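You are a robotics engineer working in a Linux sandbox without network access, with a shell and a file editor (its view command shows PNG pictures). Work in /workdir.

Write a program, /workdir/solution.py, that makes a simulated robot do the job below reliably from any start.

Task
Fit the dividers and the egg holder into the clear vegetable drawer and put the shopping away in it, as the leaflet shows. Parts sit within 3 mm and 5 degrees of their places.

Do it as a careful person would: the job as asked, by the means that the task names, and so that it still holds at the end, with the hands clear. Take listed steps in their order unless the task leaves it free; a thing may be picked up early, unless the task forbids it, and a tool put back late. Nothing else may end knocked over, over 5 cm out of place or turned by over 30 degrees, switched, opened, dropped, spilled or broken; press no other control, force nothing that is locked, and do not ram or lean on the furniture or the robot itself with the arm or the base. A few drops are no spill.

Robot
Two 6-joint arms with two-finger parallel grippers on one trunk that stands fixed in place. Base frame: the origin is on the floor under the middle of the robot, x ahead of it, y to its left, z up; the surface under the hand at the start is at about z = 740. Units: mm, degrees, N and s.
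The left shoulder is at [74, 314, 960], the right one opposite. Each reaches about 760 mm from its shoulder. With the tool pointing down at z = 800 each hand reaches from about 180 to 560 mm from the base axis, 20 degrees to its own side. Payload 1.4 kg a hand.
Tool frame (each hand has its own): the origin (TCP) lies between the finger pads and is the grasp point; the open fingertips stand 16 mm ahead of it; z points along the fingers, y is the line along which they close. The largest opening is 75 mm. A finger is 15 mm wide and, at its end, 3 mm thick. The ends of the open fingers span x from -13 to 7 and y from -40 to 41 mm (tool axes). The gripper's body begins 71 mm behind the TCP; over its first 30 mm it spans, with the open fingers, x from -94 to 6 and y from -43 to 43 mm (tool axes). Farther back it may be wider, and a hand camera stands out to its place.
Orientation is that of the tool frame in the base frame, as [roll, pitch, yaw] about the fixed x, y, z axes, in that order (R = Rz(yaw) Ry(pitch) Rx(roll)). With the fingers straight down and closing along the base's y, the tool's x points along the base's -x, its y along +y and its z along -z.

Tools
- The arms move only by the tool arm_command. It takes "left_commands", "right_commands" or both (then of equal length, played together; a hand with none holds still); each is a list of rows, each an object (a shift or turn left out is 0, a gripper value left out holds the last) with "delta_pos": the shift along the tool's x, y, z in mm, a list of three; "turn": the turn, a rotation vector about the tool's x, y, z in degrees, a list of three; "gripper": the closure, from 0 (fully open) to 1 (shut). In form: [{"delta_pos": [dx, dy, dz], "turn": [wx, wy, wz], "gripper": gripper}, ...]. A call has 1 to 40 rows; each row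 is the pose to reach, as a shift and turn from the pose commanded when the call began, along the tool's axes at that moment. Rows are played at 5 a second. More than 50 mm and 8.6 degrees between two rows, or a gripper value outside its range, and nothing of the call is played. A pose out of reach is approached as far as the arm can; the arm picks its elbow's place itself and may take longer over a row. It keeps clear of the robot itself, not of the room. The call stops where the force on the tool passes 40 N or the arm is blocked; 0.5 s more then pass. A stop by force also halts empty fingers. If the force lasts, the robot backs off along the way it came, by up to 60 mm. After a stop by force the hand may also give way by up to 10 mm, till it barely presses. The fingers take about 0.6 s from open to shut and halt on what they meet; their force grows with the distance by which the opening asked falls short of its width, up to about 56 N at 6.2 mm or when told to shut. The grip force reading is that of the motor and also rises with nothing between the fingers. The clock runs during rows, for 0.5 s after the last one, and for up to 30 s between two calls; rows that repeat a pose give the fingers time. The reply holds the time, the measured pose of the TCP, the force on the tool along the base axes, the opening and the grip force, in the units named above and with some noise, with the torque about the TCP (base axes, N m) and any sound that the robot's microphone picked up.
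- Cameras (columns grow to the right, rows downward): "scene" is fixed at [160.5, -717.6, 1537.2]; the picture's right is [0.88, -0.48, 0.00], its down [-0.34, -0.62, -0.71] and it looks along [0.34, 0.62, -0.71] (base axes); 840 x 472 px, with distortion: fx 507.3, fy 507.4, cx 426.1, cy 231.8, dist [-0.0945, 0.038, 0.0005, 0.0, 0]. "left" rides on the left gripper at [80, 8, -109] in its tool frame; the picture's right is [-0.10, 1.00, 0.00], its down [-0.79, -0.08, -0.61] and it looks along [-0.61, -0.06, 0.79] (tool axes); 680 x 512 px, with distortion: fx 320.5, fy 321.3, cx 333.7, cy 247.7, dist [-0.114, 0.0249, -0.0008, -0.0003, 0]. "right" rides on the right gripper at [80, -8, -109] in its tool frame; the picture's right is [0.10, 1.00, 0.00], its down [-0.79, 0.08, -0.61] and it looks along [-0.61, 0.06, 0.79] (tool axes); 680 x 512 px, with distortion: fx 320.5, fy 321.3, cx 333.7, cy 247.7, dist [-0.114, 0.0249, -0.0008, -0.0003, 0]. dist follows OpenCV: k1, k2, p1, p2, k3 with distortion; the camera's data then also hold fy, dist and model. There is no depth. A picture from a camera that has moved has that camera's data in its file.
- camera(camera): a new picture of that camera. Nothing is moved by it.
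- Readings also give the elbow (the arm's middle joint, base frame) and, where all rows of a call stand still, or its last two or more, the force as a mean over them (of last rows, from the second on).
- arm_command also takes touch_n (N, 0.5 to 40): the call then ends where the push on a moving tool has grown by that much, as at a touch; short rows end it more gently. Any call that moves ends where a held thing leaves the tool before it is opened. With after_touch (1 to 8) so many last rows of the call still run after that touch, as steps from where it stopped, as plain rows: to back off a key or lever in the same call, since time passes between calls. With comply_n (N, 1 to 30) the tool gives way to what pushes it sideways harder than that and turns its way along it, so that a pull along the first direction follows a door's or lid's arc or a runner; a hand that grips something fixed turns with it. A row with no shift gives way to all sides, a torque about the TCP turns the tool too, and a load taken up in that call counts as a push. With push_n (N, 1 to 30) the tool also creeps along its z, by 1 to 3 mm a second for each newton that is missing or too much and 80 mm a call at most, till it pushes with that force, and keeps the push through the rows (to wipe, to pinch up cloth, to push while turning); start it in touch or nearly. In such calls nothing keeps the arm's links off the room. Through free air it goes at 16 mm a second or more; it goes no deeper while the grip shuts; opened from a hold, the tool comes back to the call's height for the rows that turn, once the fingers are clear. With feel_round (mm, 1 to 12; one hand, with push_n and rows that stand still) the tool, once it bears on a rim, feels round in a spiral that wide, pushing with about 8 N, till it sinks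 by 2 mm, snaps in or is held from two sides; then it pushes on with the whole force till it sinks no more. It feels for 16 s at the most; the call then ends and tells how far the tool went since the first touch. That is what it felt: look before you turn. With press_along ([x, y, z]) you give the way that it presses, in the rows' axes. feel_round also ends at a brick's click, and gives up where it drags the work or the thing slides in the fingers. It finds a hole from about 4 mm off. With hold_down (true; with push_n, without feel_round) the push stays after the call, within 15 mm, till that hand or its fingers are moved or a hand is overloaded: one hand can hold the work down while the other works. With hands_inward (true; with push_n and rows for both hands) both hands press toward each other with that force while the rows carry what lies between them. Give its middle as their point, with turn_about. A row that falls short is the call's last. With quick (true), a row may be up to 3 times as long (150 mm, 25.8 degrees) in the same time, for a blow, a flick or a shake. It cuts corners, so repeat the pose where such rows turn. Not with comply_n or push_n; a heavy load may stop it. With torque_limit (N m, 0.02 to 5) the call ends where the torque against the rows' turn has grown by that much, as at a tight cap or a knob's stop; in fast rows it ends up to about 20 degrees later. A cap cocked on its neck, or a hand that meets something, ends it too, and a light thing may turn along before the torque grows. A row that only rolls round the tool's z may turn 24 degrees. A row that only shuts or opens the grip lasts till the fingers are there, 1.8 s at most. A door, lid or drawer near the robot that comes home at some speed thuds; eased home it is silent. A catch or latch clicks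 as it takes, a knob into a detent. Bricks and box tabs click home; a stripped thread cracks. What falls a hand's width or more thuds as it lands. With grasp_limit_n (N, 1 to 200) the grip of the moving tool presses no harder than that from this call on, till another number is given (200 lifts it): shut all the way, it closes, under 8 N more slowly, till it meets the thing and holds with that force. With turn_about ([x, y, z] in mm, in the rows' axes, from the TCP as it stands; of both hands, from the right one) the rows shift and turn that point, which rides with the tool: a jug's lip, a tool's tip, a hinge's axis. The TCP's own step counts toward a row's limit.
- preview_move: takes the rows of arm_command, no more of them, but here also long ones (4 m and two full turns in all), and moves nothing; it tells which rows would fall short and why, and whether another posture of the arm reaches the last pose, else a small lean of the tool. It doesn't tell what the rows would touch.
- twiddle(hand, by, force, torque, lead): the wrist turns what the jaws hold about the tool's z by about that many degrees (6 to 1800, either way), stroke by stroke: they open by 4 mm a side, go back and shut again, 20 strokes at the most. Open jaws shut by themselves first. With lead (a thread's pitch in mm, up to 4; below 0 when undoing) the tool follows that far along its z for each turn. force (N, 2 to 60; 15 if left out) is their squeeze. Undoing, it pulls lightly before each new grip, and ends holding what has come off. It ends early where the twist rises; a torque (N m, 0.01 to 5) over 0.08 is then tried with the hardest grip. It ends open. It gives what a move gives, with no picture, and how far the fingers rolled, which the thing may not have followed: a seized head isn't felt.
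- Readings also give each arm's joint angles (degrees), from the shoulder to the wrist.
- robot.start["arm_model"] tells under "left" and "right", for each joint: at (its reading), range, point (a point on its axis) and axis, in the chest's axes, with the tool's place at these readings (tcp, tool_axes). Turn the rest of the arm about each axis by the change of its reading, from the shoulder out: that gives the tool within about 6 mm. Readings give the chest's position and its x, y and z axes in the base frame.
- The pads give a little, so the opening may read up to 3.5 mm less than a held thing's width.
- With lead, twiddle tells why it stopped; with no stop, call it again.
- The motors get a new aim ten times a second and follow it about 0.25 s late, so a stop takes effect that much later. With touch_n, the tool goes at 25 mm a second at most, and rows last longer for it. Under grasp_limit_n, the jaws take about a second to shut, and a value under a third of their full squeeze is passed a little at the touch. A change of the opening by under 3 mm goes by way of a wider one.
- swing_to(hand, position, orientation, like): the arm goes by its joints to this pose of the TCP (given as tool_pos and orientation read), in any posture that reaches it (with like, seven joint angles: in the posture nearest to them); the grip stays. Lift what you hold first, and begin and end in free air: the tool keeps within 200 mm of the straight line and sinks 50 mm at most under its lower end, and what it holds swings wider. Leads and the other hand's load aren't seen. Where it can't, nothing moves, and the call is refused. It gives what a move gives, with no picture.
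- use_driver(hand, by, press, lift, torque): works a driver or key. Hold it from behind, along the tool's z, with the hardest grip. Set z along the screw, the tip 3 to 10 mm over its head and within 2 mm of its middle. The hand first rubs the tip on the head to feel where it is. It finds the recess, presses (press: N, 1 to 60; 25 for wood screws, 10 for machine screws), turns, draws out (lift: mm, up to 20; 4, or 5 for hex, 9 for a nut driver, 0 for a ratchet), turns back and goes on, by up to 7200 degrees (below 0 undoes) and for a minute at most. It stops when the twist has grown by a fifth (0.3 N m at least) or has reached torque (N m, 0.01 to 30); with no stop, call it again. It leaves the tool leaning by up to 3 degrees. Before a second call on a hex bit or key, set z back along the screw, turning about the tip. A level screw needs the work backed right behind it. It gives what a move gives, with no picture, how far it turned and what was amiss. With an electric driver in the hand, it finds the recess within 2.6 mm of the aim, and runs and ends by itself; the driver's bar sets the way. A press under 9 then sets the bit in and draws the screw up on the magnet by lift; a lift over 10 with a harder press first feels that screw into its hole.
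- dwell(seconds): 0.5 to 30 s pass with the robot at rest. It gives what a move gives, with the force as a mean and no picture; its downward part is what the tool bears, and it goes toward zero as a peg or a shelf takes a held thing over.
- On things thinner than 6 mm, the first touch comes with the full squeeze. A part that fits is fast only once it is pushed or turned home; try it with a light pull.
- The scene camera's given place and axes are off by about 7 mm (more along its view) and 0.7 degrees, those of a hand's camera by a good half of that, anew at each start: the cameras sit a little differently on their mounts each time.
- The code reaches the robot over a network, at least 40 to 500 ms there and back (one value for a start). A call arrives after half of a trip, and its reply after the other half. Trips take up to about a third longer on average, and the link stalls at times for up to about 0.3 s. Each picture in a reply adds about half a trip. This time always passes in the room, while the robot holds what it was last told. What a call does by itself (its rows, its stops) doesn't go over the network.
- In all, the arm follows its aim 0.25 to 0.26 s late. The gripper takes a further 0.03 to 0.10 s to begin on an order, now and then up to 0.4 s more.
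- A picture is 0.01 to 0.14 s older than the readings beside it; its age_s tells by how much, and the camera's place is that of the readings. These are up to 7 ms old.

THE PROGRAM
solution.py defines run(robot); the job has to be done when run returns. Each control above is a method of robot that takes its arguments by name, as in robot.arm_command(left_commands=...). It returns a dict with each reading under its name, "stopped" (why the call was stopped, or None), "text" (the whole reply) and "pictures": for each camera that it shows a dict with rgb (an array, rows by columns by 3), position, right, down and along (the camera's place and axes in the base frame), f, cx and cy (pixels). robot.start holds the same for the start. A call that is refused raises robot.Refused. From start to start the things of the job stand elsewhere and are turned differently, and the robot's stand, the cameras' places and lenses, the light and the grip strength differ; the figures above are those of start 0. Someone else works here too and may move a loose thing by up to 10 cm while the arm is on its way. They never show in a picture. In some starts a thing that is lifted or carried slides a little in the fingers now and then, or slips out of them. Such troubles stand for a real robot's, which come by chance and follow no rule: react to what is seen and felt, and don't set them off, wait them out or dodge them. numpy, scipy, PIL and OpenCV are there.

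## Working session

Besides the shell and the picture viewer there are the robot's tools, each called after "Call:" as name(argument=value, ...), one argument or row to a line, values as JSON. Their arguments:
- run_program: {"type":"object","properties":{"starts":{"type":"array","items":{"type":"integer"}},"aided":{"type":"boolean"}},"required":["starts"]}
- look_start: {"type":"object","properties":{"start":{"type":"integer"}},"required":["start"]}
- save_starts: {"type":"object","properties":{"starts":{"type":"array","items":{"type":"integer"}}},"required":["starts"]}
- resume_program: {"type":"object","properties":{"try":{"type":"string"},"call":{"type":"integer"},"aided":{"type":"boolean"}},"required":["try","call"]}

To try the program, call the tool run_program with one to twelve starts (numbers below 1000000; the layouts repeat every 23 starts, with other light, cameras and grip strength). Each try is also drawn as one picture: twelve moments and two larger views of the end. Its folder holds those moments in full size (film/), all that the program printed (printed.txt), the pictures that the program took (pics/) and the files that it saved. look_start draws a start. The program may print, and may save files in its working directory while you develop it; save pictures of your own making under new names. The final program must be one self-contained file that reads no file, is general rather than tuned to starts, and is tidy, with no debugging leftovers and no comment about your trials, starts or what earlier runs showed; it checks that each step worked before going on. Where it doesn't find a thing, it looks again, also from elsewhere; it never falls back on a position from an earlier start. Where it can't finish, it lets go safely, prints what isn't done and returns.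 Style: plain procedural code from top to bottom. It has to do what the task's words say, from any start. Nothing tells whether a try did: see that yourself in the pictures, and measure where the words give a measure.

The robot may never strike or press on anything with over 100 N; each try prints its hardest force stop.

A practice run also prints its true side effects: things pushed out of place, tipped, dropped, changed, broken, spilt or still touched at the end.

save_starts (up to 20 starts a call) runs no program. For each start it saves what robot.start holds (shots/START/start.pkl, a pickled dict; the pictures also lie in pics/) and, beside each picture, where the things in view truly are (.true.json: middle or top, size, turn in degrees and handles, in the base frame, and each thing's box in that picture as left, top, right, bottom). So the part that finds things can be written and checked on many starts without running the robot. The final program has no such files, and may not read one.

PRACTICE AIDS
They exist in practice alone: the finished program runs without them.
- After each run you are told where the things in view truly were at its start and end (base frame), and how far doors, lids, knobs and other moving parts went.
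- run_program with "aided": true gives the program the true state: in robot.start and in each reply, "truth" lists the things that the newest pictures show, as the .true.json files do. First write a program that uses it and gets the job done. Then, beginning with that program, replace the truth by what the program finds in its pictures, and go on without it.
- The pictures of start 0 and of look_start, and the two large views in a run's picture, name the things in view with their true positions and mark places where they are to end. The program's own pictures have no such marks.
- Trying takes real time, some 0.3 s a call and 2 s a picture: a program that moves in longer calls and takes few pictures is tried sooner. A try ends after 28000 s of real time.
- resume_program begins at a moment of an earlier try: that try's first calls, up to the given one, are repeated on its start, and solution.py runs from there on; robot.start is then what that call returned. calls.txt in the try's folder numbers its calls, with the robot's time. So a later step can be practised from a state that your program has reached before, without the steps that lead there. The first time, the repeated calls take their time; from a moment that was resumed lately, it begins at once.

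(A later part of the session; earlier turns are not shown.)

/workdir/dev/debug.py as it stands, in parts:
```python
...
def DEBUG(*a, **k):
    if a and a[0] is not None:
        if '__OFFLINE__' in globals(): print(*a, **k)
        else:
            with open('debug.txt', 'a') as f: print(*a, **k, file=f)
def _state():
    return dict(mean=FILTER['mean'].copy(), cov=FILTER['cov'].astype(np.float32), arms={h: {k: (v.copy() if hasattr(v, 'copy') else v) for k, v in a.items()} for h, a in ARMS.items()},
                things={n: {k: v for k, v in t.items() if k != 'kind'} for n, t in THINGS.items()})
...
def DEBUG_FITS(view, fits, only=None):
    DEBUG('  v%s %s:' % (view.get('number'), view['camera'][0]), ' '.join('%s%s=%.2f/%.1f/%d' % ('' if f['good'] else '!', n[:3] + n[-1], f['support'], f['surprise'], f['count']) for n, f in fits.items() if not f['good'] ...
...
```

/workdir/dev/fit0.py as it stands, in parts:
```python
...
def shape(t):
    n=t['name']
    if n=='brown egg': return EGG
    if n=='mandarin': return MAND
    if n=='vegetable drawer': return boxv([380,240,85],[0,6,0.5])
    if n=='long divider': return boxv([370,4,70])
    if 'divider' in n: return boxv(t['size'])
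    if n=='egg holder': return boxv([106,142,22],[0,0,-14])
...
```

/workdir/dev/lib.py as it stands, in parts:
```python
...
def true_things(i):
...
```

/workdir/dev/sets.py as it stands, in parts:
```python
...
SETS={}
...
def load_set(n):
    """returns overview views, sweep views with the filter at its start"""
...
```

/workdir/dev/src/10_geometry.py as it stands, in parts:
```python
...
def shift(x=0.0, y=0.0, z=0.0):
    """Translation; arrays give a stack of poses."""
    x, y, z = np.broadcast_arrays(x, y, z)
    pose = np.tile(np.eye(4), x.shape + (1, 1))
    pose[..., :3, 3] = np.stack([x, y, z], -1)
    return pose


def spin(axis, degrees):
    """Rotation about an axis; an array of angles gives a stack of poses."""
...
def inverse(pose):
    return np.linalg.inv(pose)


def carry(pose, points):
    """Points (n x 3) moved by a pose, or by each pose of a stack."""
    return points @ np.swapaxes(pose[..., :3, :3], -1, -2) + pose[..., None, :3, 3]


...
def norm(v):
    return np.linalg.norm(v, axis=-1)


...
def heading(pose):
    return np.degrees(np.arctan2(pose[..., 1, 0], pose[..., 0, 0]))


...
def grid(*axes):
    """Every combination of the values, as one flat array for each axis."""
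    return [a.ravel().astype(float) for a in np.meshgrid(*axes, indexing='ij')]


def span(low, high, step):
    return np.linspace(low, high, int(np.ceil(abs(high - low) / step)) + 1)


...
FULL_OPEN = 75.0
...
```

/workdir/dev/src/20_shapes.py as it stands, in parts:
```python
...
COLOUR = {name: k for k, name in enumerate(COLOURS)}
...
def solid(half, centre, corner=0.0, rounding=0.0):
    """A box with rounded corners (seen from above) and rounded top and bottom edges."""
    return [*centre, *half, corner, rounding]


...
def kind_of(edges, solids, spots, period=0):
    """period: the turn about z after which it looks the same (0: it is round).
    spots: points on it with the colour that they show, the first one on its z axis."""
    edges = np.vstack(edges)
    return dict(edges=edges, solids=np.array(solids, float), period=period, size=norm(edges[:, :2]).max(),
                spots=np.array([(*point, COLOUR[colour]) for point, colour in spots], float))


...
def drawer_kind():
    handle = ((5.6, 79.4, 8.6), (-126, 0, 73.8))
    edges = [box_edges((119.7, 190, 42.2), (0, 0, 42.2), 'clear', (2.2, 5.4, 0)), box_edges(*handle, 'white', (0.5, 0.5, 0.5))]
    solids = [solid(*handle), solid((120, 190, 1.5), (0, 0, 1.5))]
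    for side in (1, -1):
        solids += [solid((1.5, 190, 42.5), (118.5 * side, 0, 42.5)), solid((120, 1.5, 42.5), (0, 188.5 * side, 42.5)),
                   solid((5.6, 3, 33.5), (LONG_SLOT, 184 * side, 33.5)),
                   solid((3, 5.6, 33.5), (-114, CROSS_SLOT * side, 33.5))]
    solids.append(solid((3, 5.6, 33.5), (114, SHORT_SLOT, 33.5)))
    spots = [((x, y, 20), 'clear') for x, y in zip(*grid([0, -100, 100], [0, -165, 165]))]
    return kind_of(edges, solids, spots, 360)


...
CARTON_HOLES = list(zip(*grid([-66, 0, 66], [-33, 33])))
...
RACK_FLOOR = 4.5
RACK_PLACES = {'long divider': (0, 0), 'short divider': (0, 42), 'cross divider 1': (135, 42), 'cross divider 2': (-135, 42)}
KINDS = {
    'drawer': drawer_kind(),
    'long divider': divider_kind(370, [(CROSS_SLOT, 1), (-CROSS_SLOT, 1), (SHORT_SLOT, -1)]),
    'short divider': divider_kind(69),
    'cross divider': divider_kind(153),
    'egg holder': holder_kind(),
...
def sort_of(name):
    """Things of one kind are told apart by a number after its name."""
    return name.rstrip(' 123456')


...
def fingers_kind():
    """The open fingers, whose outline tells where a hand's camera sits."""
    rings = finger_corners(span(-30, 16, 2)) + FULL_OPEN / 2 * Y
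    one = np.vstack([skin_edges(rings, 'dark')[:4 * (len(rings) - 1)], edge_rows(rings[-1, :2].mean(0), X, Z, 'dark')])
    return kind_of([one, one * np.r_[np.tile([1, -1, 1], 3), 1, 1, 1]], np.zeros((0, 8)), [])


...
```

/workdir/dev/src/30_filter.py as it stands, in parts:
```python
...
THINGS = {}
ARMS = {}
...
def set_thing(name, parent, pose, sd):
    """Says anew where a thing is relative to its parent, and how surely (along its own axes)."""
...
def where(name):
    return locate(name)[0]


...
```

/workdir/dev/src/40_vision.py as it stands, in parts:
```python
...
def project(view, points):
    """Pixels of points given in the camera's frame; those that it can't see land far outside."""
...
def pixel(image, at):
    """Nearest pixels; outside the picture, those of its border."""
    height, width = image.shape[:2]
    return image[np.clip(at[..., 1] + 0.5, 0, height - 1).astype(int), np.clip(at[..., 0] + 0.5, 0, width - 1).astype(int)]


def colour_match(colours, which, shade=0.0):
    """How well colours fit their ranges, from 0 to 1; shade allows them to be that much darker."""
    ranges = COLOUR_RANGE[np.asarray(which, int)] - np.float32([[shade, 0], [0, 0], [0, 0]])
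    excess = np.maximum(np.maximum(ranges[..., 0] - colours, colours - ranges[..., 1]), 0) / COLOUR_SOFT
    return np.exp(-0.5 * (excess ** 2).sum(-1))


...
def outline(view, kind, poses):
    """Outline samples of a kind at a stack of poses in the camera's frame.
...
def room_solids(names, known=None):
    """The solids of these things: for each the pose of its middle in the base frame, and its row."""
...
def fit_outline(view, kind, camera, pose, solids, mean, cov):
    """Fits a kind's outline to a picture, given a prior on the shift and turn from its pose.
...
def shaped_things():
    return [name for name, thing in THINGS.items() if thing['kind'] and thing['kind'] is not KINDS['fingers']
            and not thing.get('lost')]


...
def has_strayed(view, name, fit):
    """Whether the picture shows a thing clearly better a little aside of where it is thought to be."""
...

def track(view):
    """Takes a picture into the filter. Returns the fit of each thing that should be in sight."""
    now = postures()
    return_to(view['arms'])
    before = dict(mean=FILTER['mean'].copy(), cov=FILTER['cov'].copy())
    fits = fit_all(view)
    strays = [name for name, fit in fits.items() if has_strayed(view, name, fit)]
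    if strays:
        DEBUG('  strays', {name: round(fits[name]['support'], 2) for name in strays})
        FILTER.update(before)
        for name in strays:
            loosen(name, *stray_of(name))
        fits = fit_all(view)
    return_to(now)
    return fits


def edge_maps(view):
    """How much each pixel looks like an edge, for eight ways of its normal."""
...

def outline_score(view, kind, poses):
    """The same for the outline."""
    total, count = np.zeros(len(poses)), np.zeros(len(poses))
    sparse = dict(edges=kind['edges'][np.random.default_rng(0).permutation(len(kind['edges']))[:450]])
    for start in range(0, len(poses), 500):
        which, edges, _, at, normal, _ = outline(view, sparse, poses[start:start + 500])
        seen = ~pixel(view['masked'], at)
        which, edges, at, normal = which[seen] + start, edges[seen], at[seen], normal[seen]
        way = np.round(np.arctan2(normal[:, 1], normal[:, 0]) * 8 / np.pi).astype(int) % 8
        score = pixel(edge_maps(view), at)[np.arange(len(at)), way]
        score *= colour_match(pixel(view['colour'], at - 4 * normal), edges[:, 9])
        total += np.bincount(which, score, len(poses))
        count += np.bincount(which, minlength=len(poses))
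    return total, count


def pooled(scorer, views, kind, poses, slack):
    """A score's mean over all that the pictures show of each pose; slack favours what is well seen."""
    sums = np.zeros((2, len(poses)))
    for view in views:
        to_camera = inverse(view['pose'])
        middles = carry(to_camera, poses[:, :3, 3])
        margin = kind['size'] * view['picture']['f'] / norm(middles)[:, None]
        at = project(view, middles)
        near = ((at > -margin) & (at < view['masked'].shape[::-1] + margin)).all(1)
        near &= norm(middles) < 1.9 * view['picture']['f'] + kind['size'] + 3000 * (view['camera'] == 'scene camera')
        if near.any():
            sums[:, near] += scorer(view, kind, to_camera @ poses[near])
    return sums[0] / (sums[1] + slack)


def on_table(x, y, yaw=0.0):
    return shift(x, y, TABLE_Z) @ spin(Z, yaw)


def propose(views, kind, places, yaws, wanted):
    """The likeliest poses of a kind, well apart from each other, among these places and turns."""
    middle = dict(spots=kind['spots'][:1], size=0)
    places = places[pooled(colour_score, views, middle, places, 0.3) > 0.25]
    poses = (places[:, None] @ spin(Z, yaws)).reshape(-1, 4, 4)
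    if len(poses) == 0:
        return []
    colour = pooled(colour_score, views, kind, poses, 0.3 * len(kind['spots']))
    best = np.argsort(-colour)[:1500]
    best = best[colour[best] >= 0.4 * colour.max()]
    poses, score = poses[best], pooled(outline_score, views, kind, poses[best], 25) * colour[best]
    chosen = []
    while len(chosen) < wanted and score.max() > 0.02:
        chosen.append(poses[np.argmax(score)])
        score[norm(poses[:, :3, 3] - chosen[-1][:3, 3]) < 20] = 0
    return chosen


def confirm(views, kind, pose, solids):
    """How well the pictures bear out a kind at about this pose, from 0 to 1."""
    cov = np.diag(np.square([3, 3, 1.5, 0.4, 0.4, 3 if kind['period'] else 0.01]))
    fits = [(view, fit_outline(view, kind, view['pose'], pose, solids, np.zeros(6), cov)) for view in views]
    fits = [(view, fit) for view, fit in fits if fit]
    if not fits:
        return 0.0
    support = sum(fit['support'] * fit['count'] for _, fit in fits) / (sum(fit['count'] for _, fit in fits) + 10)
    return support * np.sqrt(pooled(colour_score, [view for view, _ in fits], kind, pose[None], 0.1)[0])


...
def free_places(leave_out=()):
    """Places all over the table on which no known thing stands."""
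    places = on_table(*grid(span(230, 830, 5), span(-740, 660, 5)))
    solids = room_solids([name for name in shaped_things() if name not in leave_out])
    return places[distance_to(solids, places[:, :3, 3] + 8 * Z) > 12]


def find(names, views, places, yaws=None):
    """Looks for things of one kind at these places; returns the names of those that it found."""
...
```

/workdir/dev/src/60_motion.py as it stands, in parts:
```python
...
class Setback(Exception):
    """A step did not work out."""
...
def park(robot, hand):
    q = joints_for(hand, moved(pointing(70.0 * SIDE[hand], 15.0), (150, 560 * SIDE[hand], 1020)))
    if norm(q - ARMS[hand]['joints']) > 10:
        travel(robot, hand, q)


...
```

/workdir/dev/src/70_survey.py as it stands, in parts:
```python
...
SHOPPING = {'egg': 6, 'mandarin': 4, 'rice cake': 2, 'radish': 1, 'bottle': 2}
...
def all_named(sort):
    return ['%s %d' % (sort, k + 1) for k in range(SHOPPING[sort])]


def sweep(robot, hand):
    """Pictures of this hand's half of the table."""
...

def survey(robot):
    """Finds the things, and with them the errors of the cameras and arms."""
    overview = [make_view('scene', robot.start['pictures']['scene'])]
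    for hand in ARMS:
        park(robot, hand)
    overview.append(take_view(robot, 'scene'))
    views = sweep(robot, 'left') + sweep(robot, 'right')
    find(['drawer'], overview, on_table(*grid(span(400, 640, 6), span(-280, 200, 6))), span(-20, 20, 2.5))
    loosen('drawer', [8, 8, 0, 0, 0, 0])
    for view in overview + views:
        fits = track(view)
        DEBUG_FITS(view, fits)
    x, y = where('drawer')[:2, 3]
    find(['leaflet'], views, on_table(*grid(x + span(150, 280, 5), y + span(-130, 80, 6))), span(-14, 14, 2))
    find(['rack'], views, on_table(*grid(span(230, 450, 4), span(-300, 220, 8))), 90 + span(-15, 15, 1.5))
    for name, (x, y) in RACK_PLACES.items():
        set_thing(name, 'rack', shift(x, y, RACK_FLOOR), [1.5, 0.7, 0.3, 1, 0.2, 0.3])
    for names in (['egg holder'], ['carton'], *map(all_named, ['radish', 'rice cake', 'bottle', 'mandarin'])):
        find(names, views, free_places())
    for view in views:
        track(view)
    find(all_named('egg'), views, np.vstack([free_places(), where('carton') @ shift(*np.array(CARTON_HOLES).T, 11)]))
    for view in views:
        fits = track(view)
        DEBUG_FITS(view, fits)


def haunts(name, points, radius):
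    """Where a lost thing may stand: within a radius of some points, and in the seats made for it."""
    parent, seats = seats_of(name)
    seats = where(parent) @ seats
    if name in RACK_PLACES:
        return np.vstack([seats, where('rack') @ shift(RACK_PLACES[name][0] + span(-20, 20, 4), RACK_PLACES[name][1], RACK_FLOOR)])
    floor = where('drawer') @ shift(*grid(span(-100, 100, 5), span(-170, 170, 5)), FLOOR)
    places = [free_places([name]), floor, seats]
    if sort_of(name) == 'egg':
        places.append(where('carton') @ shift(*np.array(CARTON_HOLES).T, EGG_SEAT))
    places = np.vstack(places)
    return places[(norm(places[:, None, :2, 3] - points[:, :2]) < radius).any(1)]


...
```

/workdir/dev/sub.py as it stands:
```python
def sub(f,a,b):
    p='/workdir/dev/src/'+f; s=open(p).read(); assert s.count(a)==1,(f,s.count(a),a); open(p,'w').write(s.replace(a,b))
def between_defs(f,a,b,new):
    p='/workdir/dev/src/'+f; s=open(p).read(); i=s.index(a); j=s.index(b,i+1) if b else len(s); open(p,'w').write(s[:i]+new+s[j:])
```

View /workdir/view/a.png

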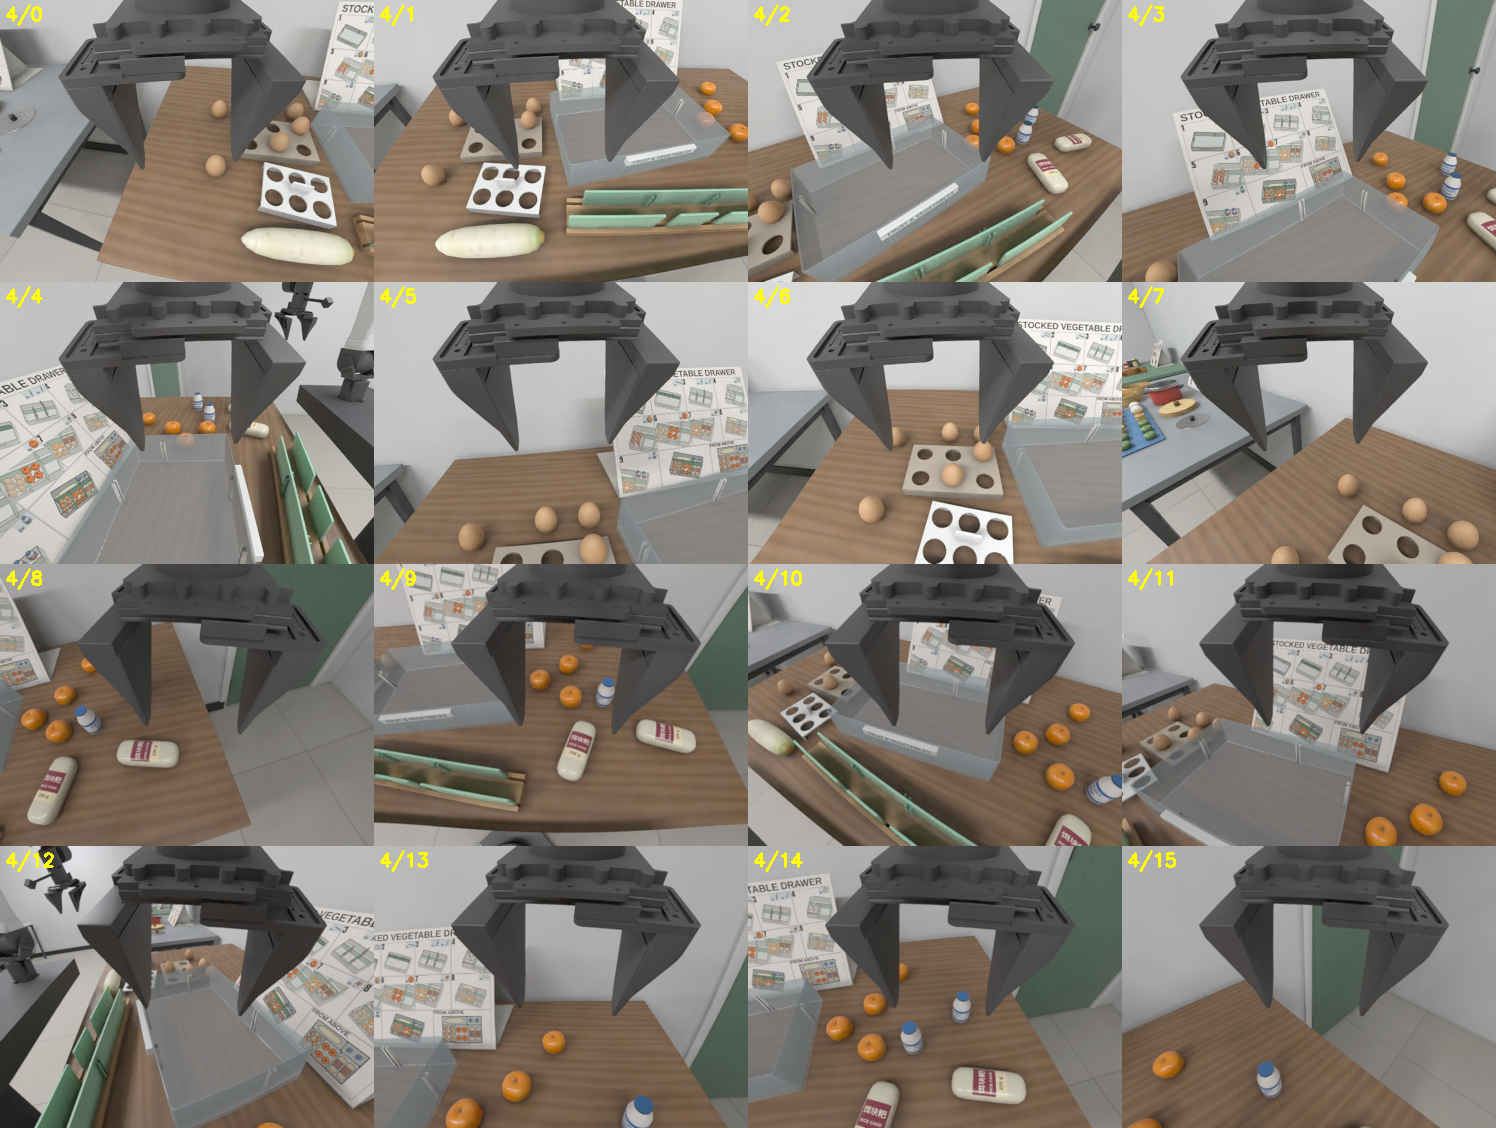

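```bash
cd /workdir; cat > /tmp/e.py <<'E'
exec(open('/workdir/dev/sub.py').read())
between_defs('70_survey.py','def survey(robot):','def haunts(','''def lock_on(views):
    """Finds the drawer in one hand's pictures, and with it the errors of that arm's readings.
    These are some degrees at first, so each picture is searched by itself and the best comes first."""
    kind, trials = KINDS['drawer'], []
    places = on_table(*grid(span(380, 680, 10), span(-300, 300, 10)))
    for view in views:
        for pose in propose([view], kind, places, span(-20, 20, 4), 2):
            fit = fit_outline(view, kind, view['pose'], pose, room_solids([]), np.zeros(6), np.diag(np.square([12, 12, 10, 3, 3, 3])))
            if fit:
                trials.append((fit['count'] * (fit['support'] - 0.45), view, pose))
                DEBUG('   v%d %.0f %.2f' % (view['number'], trials[-1][0], fit['support']), pose[:2, 3], heading(pose), fit['change'])
    if not trials:
        raise Setback('the drawer is not found')
    _, first, pose = max(trials, key=lambda trial: trial[0])
    set_thing('drawer', None, pose, [25, 25, 0.3, 0, 0, 4])
    track(first, False)
    for view in sorted(views, key=lambda view: -outline_score(view, kind, (inverse(view['pose']) @ pose)[None])[1][0]):
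        fits = track(view, False)
        DEBUG_FITS(view, fits)


def recognise(views):
    """Finds the things in the pictures of both hands."""
    for hand in ARMS:
        lock_on([view for view in views if view['camera'] == hand + ' camera'])
    for view in views[::-1]:
        fits = track(view, False)
        DEBUG_FITS(view, fits)
    x, y = where('drawer')[:2, 3]
    find(['leaflet'], views, on_table(*grid(x + span(150, 280, 5), y + span(-130, 80, 6))), span(-14, 14, 2))
    find(['rack'], views, on_table(*grid(span(230, 450, 4), span(-300, 220, 8))), 90 + span(-15, 15, 1.5))
    for name, (x, y) in RACK_PLACES.items():
        set_thing(name, 'rack', shift(x, y, RACK_FLOOR), [1.5, 0.7, 0.3, 1, 0.2, 0.3])
    for names in (['egg holder'], ['carton'], *map(all_named, ['radish', 'rice cake', 'bottle', 'mandarin'])):
        find(names, views, free_places())
    for view in views:
        track(view)
    find(all_named('egg'), views, np.vstack([free_places(), where('carton') @ shift(*np.array(CARTON_HOLES).T, 11)]))
    for view in views:
        fits = track(view)
        DEBUG_FITS(view, fits)


def survey(robot):
    """Finds the things, and with them the errors of the cameras and arms."""
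    for hand in ARMS:
        park(robot, hand)
    recognise(sweep(robot, 'left') + sweep(robot, 'right'))


''')
sub('40_vision.py','def track(view):','def track(view, may_stray=True):')
sub('40_vision.py','if has_strayed(view, name, fit)]','if may_stray and has_strayed(view, name, fit)]')
E
python3 /tmp/e.py; cat > dev/t13.py <<'E'
exec(open('/workdir/dev/sets.py').read())
import io,contextlib,traceback
def compare(n):
    tr=true_things(n); pairs=[]
    A=where('drawer')@inverse(tr['drawer']) if 'drawer' in THINGS else np.eye(4)
    for nm,T in tr.items():
        c=[m for m in shaped_things() if sort_of(m)==sort_of(nm)]
        if c:
            m=min(c,key=lambda m:norm(where(m)[:3,3]-(A@T)[:3,3])); pairs.append((nm,T[:2,3],where(m)[:2,3]))
    P=np.array([p[1] for p in pairs]); Q=np.array([p[2] for p in pairs]); w=np.ones(len(P))
    for _ in range(4):
        p=P-np.average(P,0,w); q=Q-np.average(Q,0,w); a=np.arctan2((w*(p[:,0]*q[:,1]-p[:,1]*q[:,0])).sum(),(w*(p*q).sum(1)).sum())
        r=norm(p@np.array([[np.cos(a),np.sin(a)],[-np.sin(a),np.cos(a)]])-q); w=1/(1+(r/3)**2)
    want=['drawer','leaflet','rack','egg holder','carton']+[m for s in SHOPPING for m in all_named(s)]
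    return 'shift %s turn %.1f median %.1f'%(np.round(Q.mean(0)-P.mean(0)),np.degrees(a),np.median(r)),{p[0]:round(x,1) for p,x in zip(pairs,r.tolist()) if x>3},'MISSING',[m for m in want if m not in shaped_things()]
if __name__=='__main__':
  ns=sorted(SETS) if sys.argv[1]=='all' else sorted(SETS)[0::2] if sys.argv[1]=='even' else sorted(SETS)[1::2] if sys.argv[1]=='odd' else list(map(int,sys.argv[1].split(',')))
  for n in ns:
    o,v=load_set(n); t=time.process_time(); buf=io.StringIO()
    with contextlib.redirect_stdout(buf):
        try: recognise(v)
        except Exception: print(traceback.format_exc())
    open('/tmp/sv_%d.txt'%n,'w').write(buf.getvalue())
    print(n,'%.0fs'%(time.process_time()-t),*compare(n),'ERR' if 'Traceback' in buf.getvalue() else '',flush=True)
    pickle.dump((_state(),[(w['pose'],w['arms']) for w in v]),open('/workdir/dev/sv_%d.pkl'%n,'wb'))
E
export OMP_NUM_THREADS=1 OPENBLAS_NUM_THREADS=1; (python3 dev/t13.py even > /tmp/o1 2>&1 & python3 dev/t13.py odd > /tmp/o2 2>&1; wait); sort -n /tmp/o1 /tmp/o2
```

```text
0 24s shift [ 4. -0.] turn 0.1 median 0.4 {'egg 4': 3.3} MISSING [] 
2 24s shift [-9.  3.] turn -0.5 median 0.4 {} MISSING [] 
3 25s shift [-8. -5.] turn -0.3 median 0.5 {} MISSING ['egg holder'] 
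4 25s shift [ 1. 11.] turn -2.3 median 16.1 {'drawer': 20.2, 'long divider': 17.9, 'cross divider 1': 16.1, 'cross divider 2': 28.3, 'short divider': 22.0, 'mandarin 1': 6.3, 'mandarin 2': 5.3, 'mandarin 4': 11.4} MISSING ['egg holder', 'carton', 'egg 1', 'egg 2', 'egg 3', 'egg 4', 'egg 5', 'egg 6'] ERR
5 25s shift [ 8. -1.] turn 0.3 median 0.4 {} MISSING ['carton', 'egg 1', 'egg 2', 'egg 3', 'egg 4', 'egg 5', 'egg 6'] ERR
6 27s shift [-7.  7.] turn 0.4 median 0.5 {} MISSING [] 
7 26s shift [ 3. -9.] turn -0.5 median 0.5 {} MISSING ['egg holder'] 
9 26s shift [-2. -3.] turn -0.4 median 0.6 {} MISSING [] 
24 26s shift [ 4. -2.] turn -0.0 median 0.4 {} MISSING [] 
31 28s shift [-4. -7.] turn -0.7 median 0.5 {'egg 5': 3.9} MISSING [] 
33 26s shift [1. 2.] turn -0.3 median 0.5 {'egg 3': 79.1, 'egg 4': 3.1} MISSING ['egg 6'] 
34 27s shift [-11.   1.] turn -0.1 median 0.5 {} MISSING [] 
35 29s shift [-1. -1.] turn 0.1 median 0.6 {'cross divider 2': 3.4} MISSING [] 
36 26s shift [ 0. -2.] turn 0.1 median 0.3 {} MISSING [] 
37 26s shift [ -2. -15.] turn -1.4 median 0.5 {} MISSING [] 
38 26s shift [ 9. -3.] turn -0.2 median 0.3 {} MISSING [] 
39 26s shift [-4. -1.] turn -0.9 median 0.5 {} MISSING ['egg holder'] 
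40 27s shift [6. 5.] turn 1.0 median 0.4 {} MISSING [] 
41 26s shift [-5. -0.] turn -0.5 median 0.4 {} MISSING ['egg holder'] 
42 28s shift [-1. -1.] turn -0.5 median 0.6 {} MISSING [] 
43 27s shift [ 18. -18.] turn 0.1 median 0.6 {'egg holder': 392.5} MISSING [] 
44 27s shift [ 19. -22.] turn -0.2 median 0.5 {'egg holder': 436.8} MISSING [] 
45 24s shift [-4. -0.] turn -0.3 median 0.4 {} MISSING [] 
```

```bash
cd /workdir; cut -c1-200 /tmp/sv_4.txt | head -70; for n in 3 5 7 39 41 43 44 33 0; do echo $n; grep -E '^(egg holder|carton|egg 1)' /tmp/sv_$n.txt; done
```

```text
   v1 -25 0.24 [500. 230.] 12.0 [ 4.83  2.04 -5.59 -1.09 -0.94  1.65]
   v1 -23 0.23 [510. 200.] 12.0 [ -1.85 -12.86   0.66  -0.66   1.55   1.95]
   v2 -1 0.45 [520.   0.] 8.0 [  5.04  47.14 -16.71   2.35   2.32  -0.75]
   v2 -18 0.37 [500. 180.] 8.0 [  1.61 -11.62  -8.79  -0.83   2.67  -2.15]
   v3 74 0.72 [520.  70.] 8.0 [-1.45  7.   -9.96  1.88  2.   -1.79]
   v3 70 0.71 [520.  90.] 8.0 [ -3.51 -12.33  -9.62   1.99   2.02  -1.73]
   v4 17 0.56 [510.  80.] 4.0 [ 6.13 -7.81 -8.83  1.85  2.31  2.85]
   v4 9 0.50 [510.  40.] 12.0 [ 11.13  34.63 -10.25   0.89   2.39  -5.83]
   v5 42 0.66 [520.  80.] 8.0 [-4.69 -8.13 -5.21  0.74  2.51 -1.51]
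   v5 23 0.57 [510. 130.] 8.0 [ 0.16 37.8  -3.74  1.31  2.11 -1.75]
   v6 -3 0.42 [610.  30.] 0.0 [-4.08  8.96  2.81  3.11  2.    6.8 ]
   v6 -31 0.20 [610.  60.] -16.0 [13.09 -4.2  -0.12 -2.64 -0.38  0.78]
   v7 39 0.76 [520.  60.] 8.0 [-2.26 -1.59 -2.41 -0.64  2.16 -1.39]
   v7 -20 0.29 [600.  70.] 8.0 [-9.59  5.06 -1.58  2.56 -0.67 -0.  ]
  v3 l: lefs=0.92/0.4/86 drar=0.79/1.0/277
  v2 l: lefs=0.92/0.4/86 drar=0.76/1.8/229
  v5 l: lefs=0.91/0.4/86 drar=0.74/1.8/210
  v4 l: lefs=0.94/0.4/88 drar=0.70/2.7/165
  v7 l: lefs=0.88/0.2/88 drar=0.82/2.3/127
  v1 l: lefs=0.75/0.2/87 drar=0.79/0.3/79
  v6 l: lefs=0.98/0.3/87 drar=0.72/2.5/80
  v8 l: lefs=0.93/0.3/87
   v9 -24 0.23 [ 440. -150.] -20.0 [ 2.77  6.98 -1.46  0.47 -3.93  1.21]
   v9 -28 0.20 [ 460. -160.] -20.0 [-15.24  -1.39  11.44  -1.71  -3.47   3.79]
   v10 36 0.70 [510. 100.] 12.0 [ -7.44 -17.95  11.5   -0.8   -3.2   -0.63]
   v10 26 0.64 [500. 120.] 12.0 [-1.19 -2.4  10.48 -0.42 -3.04 -0.38]
   v11 42 0.65 [530. 110.] 12.0 [ -6.19 -18.97  15.25   0.7   -3.55  -0.39]
   v11 45 0.66 [530.  80.] 8.0 [-0.13 10.76 15.29  0.59 -3.49  3.38]
   v12 37 0.60 [540.  70.] 12.0 [-8.34 -2.11  6.62 -1.52 -3.62 -1.37]
   v12 4 0.47 [550.  50.] 12.0 [-11.65  20.68   5.01  -1.19  -3.26  -1.  ]
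   v13 61 0.73 [530.  80.] 12.0 [ 3.75 -5.99  8.53 -0.94 -4.79 -1.18]
   v13 14 0.52 [540. 120.] 12.0 [-13.61  -4.47   7.46  -0.83  -4.69  -1.17]
   v14 -23 0.22 [640.  50.] -16.0 [1.72 1.21 1.18 1.92 6.25 0.19]
   v14 -21 0.24 [650.  70.] -20.0 [-12.53  21.61   8.91  -2.81   1.     1.41]
   v15 -34 0.17 [610. -10.] -20.0 [-12.57  18.24   8.29   1.28  -0.02  -1.33]
   v15 -8 0.37 [580.  30.] 8.0 [-30.09  36.5    4.94  -0.83  -4.41   1.86]
  v12 r: rigs=0.95/0.9/85 drar=0.65/2.1/236
  v13 r: rigs=0.90/0.6/84 drar=0.77/0.7/224
  v11 r: rigs=0.95/0.8/85 drar=0.69/1.4/227
  v10 r: rigs=0.82/0.6/88 drar=0.75/1.1/147
  v15 r: rigs=0.86/0.6/87 drar=0.81/2.6/96
  v14 r: rigs=0.90/0.5/87 drar=0.79/1.0/69
  v9 r: rigs=0.88/0.5/88 drar=0.78/1.6/44
  v16 r: rigs=0.94/0.3/87
  v16 r: rigs=0.94/0.3/87
  v15 r: rigs=0.86/0.5/88 drar=0.80/1.9/96
  v14 r: rigs=0.90/0.4/88 drar=0.79/0.9/66
  v13 r: rigs=0.90/0.4/88 drar=0.78/0.7/212
  v12 r: rigs=0.95/0.3/88 drar=0.68/1.1/226
  v11 r: rigs=0.95/0.4/88 drar=0.68/1.2/222
  v10 r: rigs=0.82/0.4/88 drar=0.73/1.7/151
  v9 r: rigs=0.88/0.3/89 drar=0.74/1.0/44
  v8 l: lefs=0.93/0.3/87
  v7 l: lefs=0.88/0.1/88 drar=0.51/2.0/97
  v6 l: lefs=0.98/0.2/88 !drar=0.16/1.2/66
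  v5 l: lefs=0.91/0.2/88 !drar=0.14/1.0/212
  v4 l: lefs=0.95/0.3/88 !drar=0.38/3.7/149
  v3 l: lefs=0.92/0.3/89 !drar=0.26/1.9/282
  v2 l: lefs=0.92/0.2/88 !drar=0.32/4.3/236
  v1 l: lefs=0.75/0.2/88 drar=0.47/1.4/70
leaflet 0.60(710,38,2) 0.40(710,62,2) 0.61(685,38,2) 0.40(730,38,8) 0.29(750,32,14)
rack 0.52(338,44,84) 0.46(302,52,84) 0.40(334,20,84) 0.37(306,92,84) 0.39(342,84,84)
egg holder 0.10(665,35,112) 0.08(660,115,80) 0.09(645,130,96) 0.16(675,5,88) 0.10(645,100,96)
carton 0.21(345,-675,0) 0.20(310,-675,0) 0.16(275,-675,0) 0.15(385,-700,96) 0.16(360,-700,88)
radish 1 0.41(290,390,-80) 0.21(725,-625,-8) 0.22(345,350,176) 0.19(315,355,160) 0.23(695,-620,0)
rice cake 1 0.65(375,-460,72) 0.51(345,-270,160) 0.37(375,-280,160) 0.13(720,-655,136) 0.23(380,-440,80) 0.22(400,385,80)
bottle 1 0.53(540,-455,0) 0.42(480,-335,0) 0.06(505,-445,0)
mandarin 1 0.56(710,-310,0) 0.64(595,-250,0) 0.74(535,-175,0) 0.51(475,-255,0) 0.38(505,-260,0) 0.29(620,-245,0) 0.13(610,-265,0) 0.10(690,-315,0)
  strays {'radish 1': np.float64(0.61)}
  strays {'bottle 2': np.float64(0.1)}
3
egg holder 0.24(635,-15,72) 0.22(605,-145,96) 0.22(625,-50,72) 0.25(640,30,72) 0.22(640,5,64)
carton 0.59(535,280,96) 0.30(500,310,8) 0.35(540,220,96) 0.22(435,315,176) 0.26(475,275,96)
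egg 1 0.70(563,345,93) 0.71(567,279,93) 0.55(660,265,0) 0.74(505,209,93) 0.57(595,425,0) 0.60(510,450,0) 0.26(640,260,0) 0.19(680,265,0) 0.18(235,-420,0) 0.19(580,410,0)
5
egg holder 0.73(440,310,88) 0.23(665,-175,88) 0.19(665,-155,96) 0.18(665,-195,96) 0.20(665,-125,96)
carton 0.23(540,275,88) 0.11(255,270,8) 0.11(250,250,16) 0.08(240,230,104) 0.10(235,285,0)
7
egg holder 0.14(675,-240,88) 0.22(680,-120,72) 0.18(650,-185,72) 0.20(665,-220,104) 0.20(665,-140,64)
carton 0.63(540,185,88) 0.34(505,220,0) 0.35(540,125,88) 0.23(290,585,0) 0.25(235,590,176)
egg 1 0.73(572,113,89) 0.61(430,310,0) 0.77(506,113,89) 0.60(645,165,0) 0.57(560,350,0) 0.73(506,179,89) 0.25(630,150,0) 0.23(540,345,0) 0.17(425,330,0) 0.27(625,170,0)
39
egg holder 0.22(645,-105,72) 0.17(635,-180,104) 0.20(645,-225,104) 0.13(640,-125,72) 0.14(630,-160,72)
carton 0.64(525,220,88) 0.41(525,285,88) 0.38(490,255,0) 0.39(525,240,96) 0.30(465,215,96)
egg 1 0.58(665,195,0) 0.70(557,160,91) 0.54(640,295,0) 0.54(375,350,0) 0.52(515,375,0) 0.63(415,125,0) 0.30(645,190,0) 0.20(685,190,0) 0.24(610,290,0) 0.18(375,370,0)
41
egg holder 0.24(680,25,72) 0.25(685,45,80) 0.24(670,-10,80) 0.21(690,65,72) 0.22(665,-45,96)
carton 0.74(585,340,88) 0.43(550,370,0) 0.40(550,305,0) 0.43(590,400,88) 0.24(530,340,96)
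egg 1 0.75(549,405,89) 0.59(715,360,0) 0.57(640,500,0) 0.70(548,273,89) 0.55(710,255,0) 0.56(520,485,0) 0.28(695,360,0) 0.39(690,255,0) 0.31(620,495,0) 0.21(735,365,0)
43
egg holder 0.27(715,-115,96) 0.28(715,-90,96) 0.29(705,-135,64) 0.18(685,-180,40) 0.31(685,-130,88)
carton 0.72(575,170,88) 0.44(540,200,0) 0.42(575,230,88) 0.37(540,135,0) 0.44(575,105,88)
egg 1 0.58(555,350,0) 0.57(695,170,0) 0.57(670,345,0) 0.58(470,345,0) 0.72(610,101,91) 0.56(700,245,0) 0.26(720,250,0) 0.31(675,165,0) 0.23(715,170,0) 0.27(650,340,0)
44
egg holder 0.24(715,10,96) 0.27(715,-25,96) 0.28(710,70,88) 0.32(705,175,96) 0.24(710,140,96)
carton 0.70(585,380,88) 0.19(360,-685,0) 0.17(320,-685,0) 0.17(340,-685,0) 0.14(395,-710,88)
egg 1 0.60(695,315,0) 0.67(620,439,88) 0.55(615,535,0) 0.54(700,465,0) 0.55(445,350,0) 0.78(551,308,88) 0.26(675,320,0) 0.18(445,370,0) 0.20(720,465,0) 0.24(595,530,0)
33
egg holder 0.84(380,255,96) 0.32(355,280,0) 0.31(360,235,0) 0.25(625,-190,96) 0.25(630,-225,104)
carton 0.69(535,240,88) 0.41(500,275,0) 0.39(535,305,88) 0.42(530,175,88) 0.27(535,285,88)
egg 1 0.52(670,310,0) 0.53(645,205,0) 0.49(435,390,0) 0.58(500,238,89) 0.61(500,172,89) 0.25(650,310,0) 0.23(625,195,0) 0.21(625,215,0) 0.18(665,-395,0) 0.16(635,-390,0)
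0
egg holder 0.86(445,425,88) 0.34(420,445,0) 0.33(465,445,176) 0.34(465,400,0) 0.33(700,85,88)
carton 0.68(580,385,88) 0.21(360,-690,0) 0.20(325,-690,0) 0.17(400,-710,96) 0.17(360,-710,88)
egg 1 0.54(715,360,0) 0.60(515,535,0) 0.53(725,470,0) 0.70(548,315,90) 0.66(548,381,90) 0.52(595,550,0) 0.33(705,465,0) 0.26(695,355,0) 0.26(495,535,0) 0.31(575,545,0)
```

```bash
cd /workdir; cat > /tmp/e.py <<'E'
exec(open('/workdir/dev/sub.py').read())
sub('20_shapes.py','''    edges = np.vstack(edges)
    return dict(edges=edges, solids=np.array(solids, float), period=period, size=norm(edges[:, :2]).max(),
                spots=np.array([(*point, COLOUR[colour]) for point, colour in spots], float))
''','''    edges, solids = np.vstack(edges), np.array(solids, float)
    spots = np.array([(*point, COLOUR[colour]) for point, colour in spots], float)
    around = solids[0, :2] + (solids[0, 3:5] + 15) * np.delete(np.stack(grid([-1, 0, 1], [-1, 0, 1]), -1), 4, 0)
    return dict(edges=edges, solids=solids, period=period, size=norm(edges[:, :2]).max(), spots=spots,
                around=np.c_[around, np.tile(spots[0, 2:], (8, 1))])
''')
sub('20_shapes.py','solids = [solid(*handle), solid((120, 190, 1.5), (0, 0, 1.5))]','solids = [solid((120, 190, 1.5), (0, 0, 1.5)), solid(*handle)]')
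sub('20_shapes.py',"one * np.r_[np.tile([1, -1, 1], 3), 1, 1, 1]], np.zeros((0, 8)), [])","one * np.r_[np.tile([1, -1, 1], 3), 1, 1, 1]], [solid((1, 1, 1), (0, 0, 0))], [((0, 0, 0), 'dark')])")
sub('20_shapes.py',"    return kind_of([one, one * np.r_[np.tile([1, -1, 1], 3), 1, 1, 1]], [solid((1, 1, 1), (0, 0, 0))], [((0, 0, 0), 'dark')])","    return dict(edges=np.vstack([one, one * np.r_[np.tile([1, -1, 1], 3), 1, 1, 1]]), size=FULL_OPEN / 2)")
between_defs('40_vision.py','def outline_score(','def on_table(','''def outline_score(view, kind, poses):
    """The same for the outline."""
    sparse = dict(edges=kind['edges'][np.random.default_rng(0).permutation(len(kind['edges']))[:450]])
    which, edges, _, at, normal, _ = outline(view, sparse, poses)
    seen = ~pixel(view['masked'], at)
    which, edges, at, normal = which[seen], edges[seen], at[seen], normal[seen]
    way = np.round(np.arctan2(normal[:, 1], normal[:, 0]) * 8 / np.pi).astype(int) % 8
    score = pixel(edge_maps(view), at)[np.arange(len(at)), way]
    score *= colour_match(pixel(view['colour'], at - 4 * normal), edges[:, 9])
    return np.bincount(which, score, len(poses)), np.bincount(which, minlength=len(poses))


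def pooled(scorer, views, kind, poses, slack):
    """A score's mean over all that the pictures show of each pose; slack favours what is well seen."""
    sums = np.zeros((2, len(poses)))
    for view in views:
        to_camera = inverse(view['pose'])
        middles = carry(to_camera, poses[:, :3, 3])
        margin = kind['size'] * view['picture']['f'] / norm(middles)[:, None]
        at = project(view, middles)
        near = ((at > -margin) & (at < view['masked'].shape[::-1] + margin)).all(1)
        near = np.flatnonzero(near & (norm(middles) < 1.9 * view['picture']['f'] + kind['size']))
        for start in range(0, len(near), 1000):
            some = near[start:start + 1000]
            sums[:, some] += scorer(view, kind, to_camera @ poses[some])
    return sums[0] / (sums[1] + slack)


''')
between_defs('40_vision.py','def propose(','def confirm(','''def propose(views, kind, places, yaws, wanted):
    """The likeliest poses of a kind, well apart from each other, among these places and turns."""
    middle = dict(spots=kind['spots'][:1], size=0)
    places = places[pooled(colour_score, views, middle, places, 0.3) > 0.25]
    poses = (places[:, None] @ spin(Z, yaws)).reshape(-1, 4, 4)
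    colour = pooled(colour_score, views, kind, poses, 0.3 * len(kind['spots']))
    likely = colour > 0.4 * colour.max(initial=0)
    poses, colour = poses[likely], colour[likely]
    colour *= 1 - 0.8 * pooled(colour_score, views, dict(kind, spots=kind['around']), poses, 0.1)
    best = np.argsort(-colour)[:1500]
    poses, score = poses[best], pooled(outline_score, views, kind, poses[best], 25) * colour[best]
    chosen = []
    while len(chosen) < wanted and score.max(initial=0) > 0.02:
        chosen.append(poses[np.argmax(score)])
        score[norm(poses[:, :3, 3] - chosen[-1][:3, 3]) < 20] = 0
    return chosen


''')
sub('70_survey.py','''    track(first, False)
    for view in sorted(views, key=lambda view: -outline_score(view, kind, (inverse(view['pose']) @ pose)[None])[1][0]):
        fits = track(view, False)
        DEBUG_FITS(view, fits)
''','''    track(first, False)
    track_drawer(views)
''')
sub('70_survey.py','''def lock_on(views):''','''def track_drawer(views):
    """Takes pictures into the filter, first those that show the most of the drawer."""
    def in_sight(view):
        return outline_score(view, KINDS['drawer'], inverse(view['pose'][None]) @ where('drawer'))[1][0]

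    for view in sorted(views, key=in_sight, reverse=True):
        fits = track(view, False)
        DEBUG_FITS(view, fits)


def lock_on(views):''')
sub('70_survey.py','''    for view in views[::-1]:
        fits = track(view, False)
        DEBUG_FITS(view, fits)
''','''    track_drawer(views)
''')
E
python3 /tmp/e.py; cat > dev/all13.sh <<'E'
export OMP_NUM_THREADS=1 OPENBLAS_NUM_THREADS=1; (python3 dev/t13.py even > /tmp/o1 2>&1 & python3 dev/t13.py odd > /tmp/o2 2>&1; wait); sort -n /tmp/o1 /tmp/o2
E
bash dev/all13.sh; for k in leaflet rack 'egg holder' carton 'radish 1' 'rice cake 1' 'bottle 1'; do grep -h "^$k " /tmp/sv_*.txt | sed -E 's/\([^)]*\)//g; s/^[a-z ]+(1 )?//' | cut -c1-15 | tr '\n' '|'; echo " <- $k"; done
```

```text
0 28s shift [-1.  2.] turn 0.3 median 0.4 {} MISSING [] 
2 27s shift [-8. -1.] turn -0.7 median 0.4 {} MISSING [] 
3 26s shift [-10.  -3.] turn -0.0 median 0.4 {} MISSING [] 
4 30s shift [-6. 18.] turn -0.5 median 8.2 {'drawer': 19.9, 'long divider': 21.4, 'cross divider 1': 23.9, 'cross divider 2': 24.4, 'short divider': 16.0, 'egg holder': 3.9, 'egg 1': 3.8, 'egg 3': 4.8, 'egg 4': 4.4, 'egg 5': 5.1, 'egg 6': 6.4, 'mandarin 1': 11.0, 'mandarin 2': 8.2, 'mandarin 3': 9.0, 'mandarin 4': 8.2} MISSING [] 
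5 25s shift [4. 6.] turn 1.0 median 0.4 {} MISSING [] 
6 29s shift [-2. -2.] turn -0.2 median 0.5 {} MISSING [] 
7 24s shift [ 2. -1.] turn 0.0 median 0.3 {} MISSING [] 
9 26s shift [-1.  1.] turn -0.1 median 0.6 {} MISSING [] 
24 28s shift [ 3. -2.] turn -0.0 median 0.4 {} MISSING [] 
31 28s shift [-2. -5.] turn -0.5 median 0.5 {} MISSING [] 
33 27s shift [-3. -3.] turn -0.4 median 0.5 {} MISSING [] 
34 29s shift [-10.   0.] turn -0.2 median 0.5 {} MISSING [] 
35 27s shift [-12.   4.] turn 0.6 median 0.6 {'cross divider 2': 3.4} MISSING [] 
36 27s shift [-2.  4.] turn 0.3 median 0.3 {} MISSING [] 
37 27s shift [ -1. -12.] turn -1.3 median 0.5 {} MISSING [] 
38 27s shift [ 9. -4.] turn -0.3 median 0.3 {} MISSING [] 
39 26s shift [ 6. -4.] turn -1.2 median 0.5 {} MISSING [] 
40 28s shift [4. 6.] turn 1.0 median 0.5 {} MISSING [] 
41 27s shift [-4. -1.] turn -0.5 median 0.4 {} MISSING [] 
42 29s shift [-2.  1.] turn -0.3 median 0.6 {} MISSING [] 
43 29s shift [3. 3.] turn 0.3 median 0.5 {} MISSING [] 
44 28s shift [1. 1.] turn 0.0 median 0.4 {} MISSING [] 
45 25s shift [-10.   4.] turn 0.0 median 0.5 {} MISSING [] 
0.84 0.55 0.46 |0.87 0.50 0.41 |0.86 0.48 0.43 |0.80 0.53 0.42 |0.90 0.55 0.45 |0.87 0.42 0.51 |0.89 0.61 0.49 |0.89 0.52 0.40 |0.82 0.39 0.55 |0.89 0.55 0.47 |0.81 0.36 0.53 |0.84 0.44 0.38 |0.60 0.59 0.45 |0.88 0.35 0.29 |0.84 0.46 0.50 |0.91 0.61 0.52 |0.83 0.54 0.28 |0.83 0.46 0.42 |0.83 0.27 0.46 |0.82 0.37 0.29 |0.85 0.58 0.41 |0.82 0.54 0.45 |0.82 0.56 0.42 | <- leaflet
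0.91 0.65 0.60 |0.91 0.64 0.64 |0.89 0.68 0.64 |0.88 0.66 0.64 |0.92 0.64 0.64 |0.87 0.67 0.62 |0.87 0.67 0.65 |0.89 0.66 0.60 |0.84 0.67 0.65 |0.86 0.70 0.63 |0.91 0.64 0.62 |0.81 0.59 0.60 |0.56 0.42 0.42 |0.86 0.63 0.63 |0.91 0.63 0.64 |0.87 0.61 0.64 |0.91 0.66 0.66 |0.91 0.62 0.60 |0.89 0.63 0.62 |0.87 0.60 0.60 |0.87 0.67 0.60 |0.91 0.66 0.61 |0.84 0.64 0.63 | <- rack
0.88 0.33 0.35 |0.90 0.30 0.43 |0.88 0.28 0.47 |0.89 0.31 0.33 |0.87 0.37 0.33 |0.85 0.31 0.43 |0.86 0.33 0.29 |0.89 0.34 0.30 |0.87 0.31 0.44 |0.91 0.33 0.31 |0.88 0.33 0.32 |0.75 0.32 0.39 |0.40 0.58 0.30 |0.88 0.33 0.32 |0.86 0.36 0.30 |0.88 0.38 0.36 |0.89 0.31 0.29 |0.87 0.32 0.40 |0.87 0.34 0.32 |0.79 0.30 0.30 |0.88 0.33 0.45 |0.89 0.33 0.31 |0.82 0.29 0.35 | <- egg holder
0.69 0.45 0.35 |0.78 0.48 0.47 |0.77 0.48 0.49 |0.60 0.33 0.31 |0.78 0.45 0.44 |0.70 0.40 0.39 |0.78 0.42 0.42 |0.80 0.48 0.49 |0.69 0.43 0.47 |0.74 0.34 0.44 |0.69 0.39 0.38 |0.68 0.44 0.50 |0.42 0.32 0.30 |0.65 0.47 0.41 |0.74 0.47 0.45 |0.67 0.41 0.38 |0.74 0.49 0.44 |0.70 0.33 0.34 |0.68 0.34 0.33 |0.57 0.35 0.32 |0.72 0.41 0.52 |0.66 0.40 0.38 |0.71 0.40 0.40 | <- carton
0.63 0.39 0.37 |0.64 0.38 0.26 |0.60 0.37 0.30 |0.60 0.37 0.39 |0.67 0.39 0.22 |0.56 0.30 0.42 |0.57 0.29 0.46 |0.62 0.38 0.25 |0.63 0.33 0.37 |0.58 0.35 0.31 |0.61 0.34 0.41 |0.56 0.29 0.31 |0.45 0.19 0.18 |0.59 0.35 0.23 |0.64 0.36 0.23 |0.65 0.40 0.39 |0.60 0.38 0.33 |0.61 0.47 0.27 |0.61 0.24 0.56 |0.58 0.37 0.25 |0.41 0.59 0.26 |0.59 0.35 0.26 |0.60 0.34 0.44 | <- radish 1
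0.77 0.70 0.28 |0.80 0.76 0.18 |0.75 0.72 0.16 |0.77 0.68 0.32 |0.80 0.77 0.24 |0.73 0.75 0.23 |0.72 0.72 0.18 |0.69 0.70 0.37 |0.71 0.75 0.34 |0.76 0.75 0.23 |0.73 0.76 0.24 |0.58 0.75 0.24 |0.65 0.38 0.39 |0.74 0.69 0.44 |0.76 0.72 0.32 |0.72 0.73 0.29 |0.71 0.69 0.22 |0.73 0.70 0.23 |0.75 0.77 0.20 |0.76 0.75 0.21 |0.75 0.76 0.27 |0.71 0.73 0.34 |0.76 0.68 0.21 | <- rice cake 1
0.84 0.77 0.07|0.84 0.87 0.07 |0.85 0.82 0.08|0.85 0.78 0.14 |0.87 0.80|0.79 0.80 0.07 |0.79 0.82 0.08|0.83 0.83 0.12 |0.83 0.83 0.08 |0.77 0.82 0.13|0.85 0.81 0.09|0.84 0.78 0.07|0.50 0.44 0.05 |0.75 0.72 0.07|0.87 0.86 0.05|0.86 0.86|0.83 0.79 0.19 |0.80 0.81 0.17 |0.85 0.84 0.09 |0.78 0.80|0.87 0.83 0.08 |0.79 0.81|0.84 0.79 0.21| <- bottle 1
```

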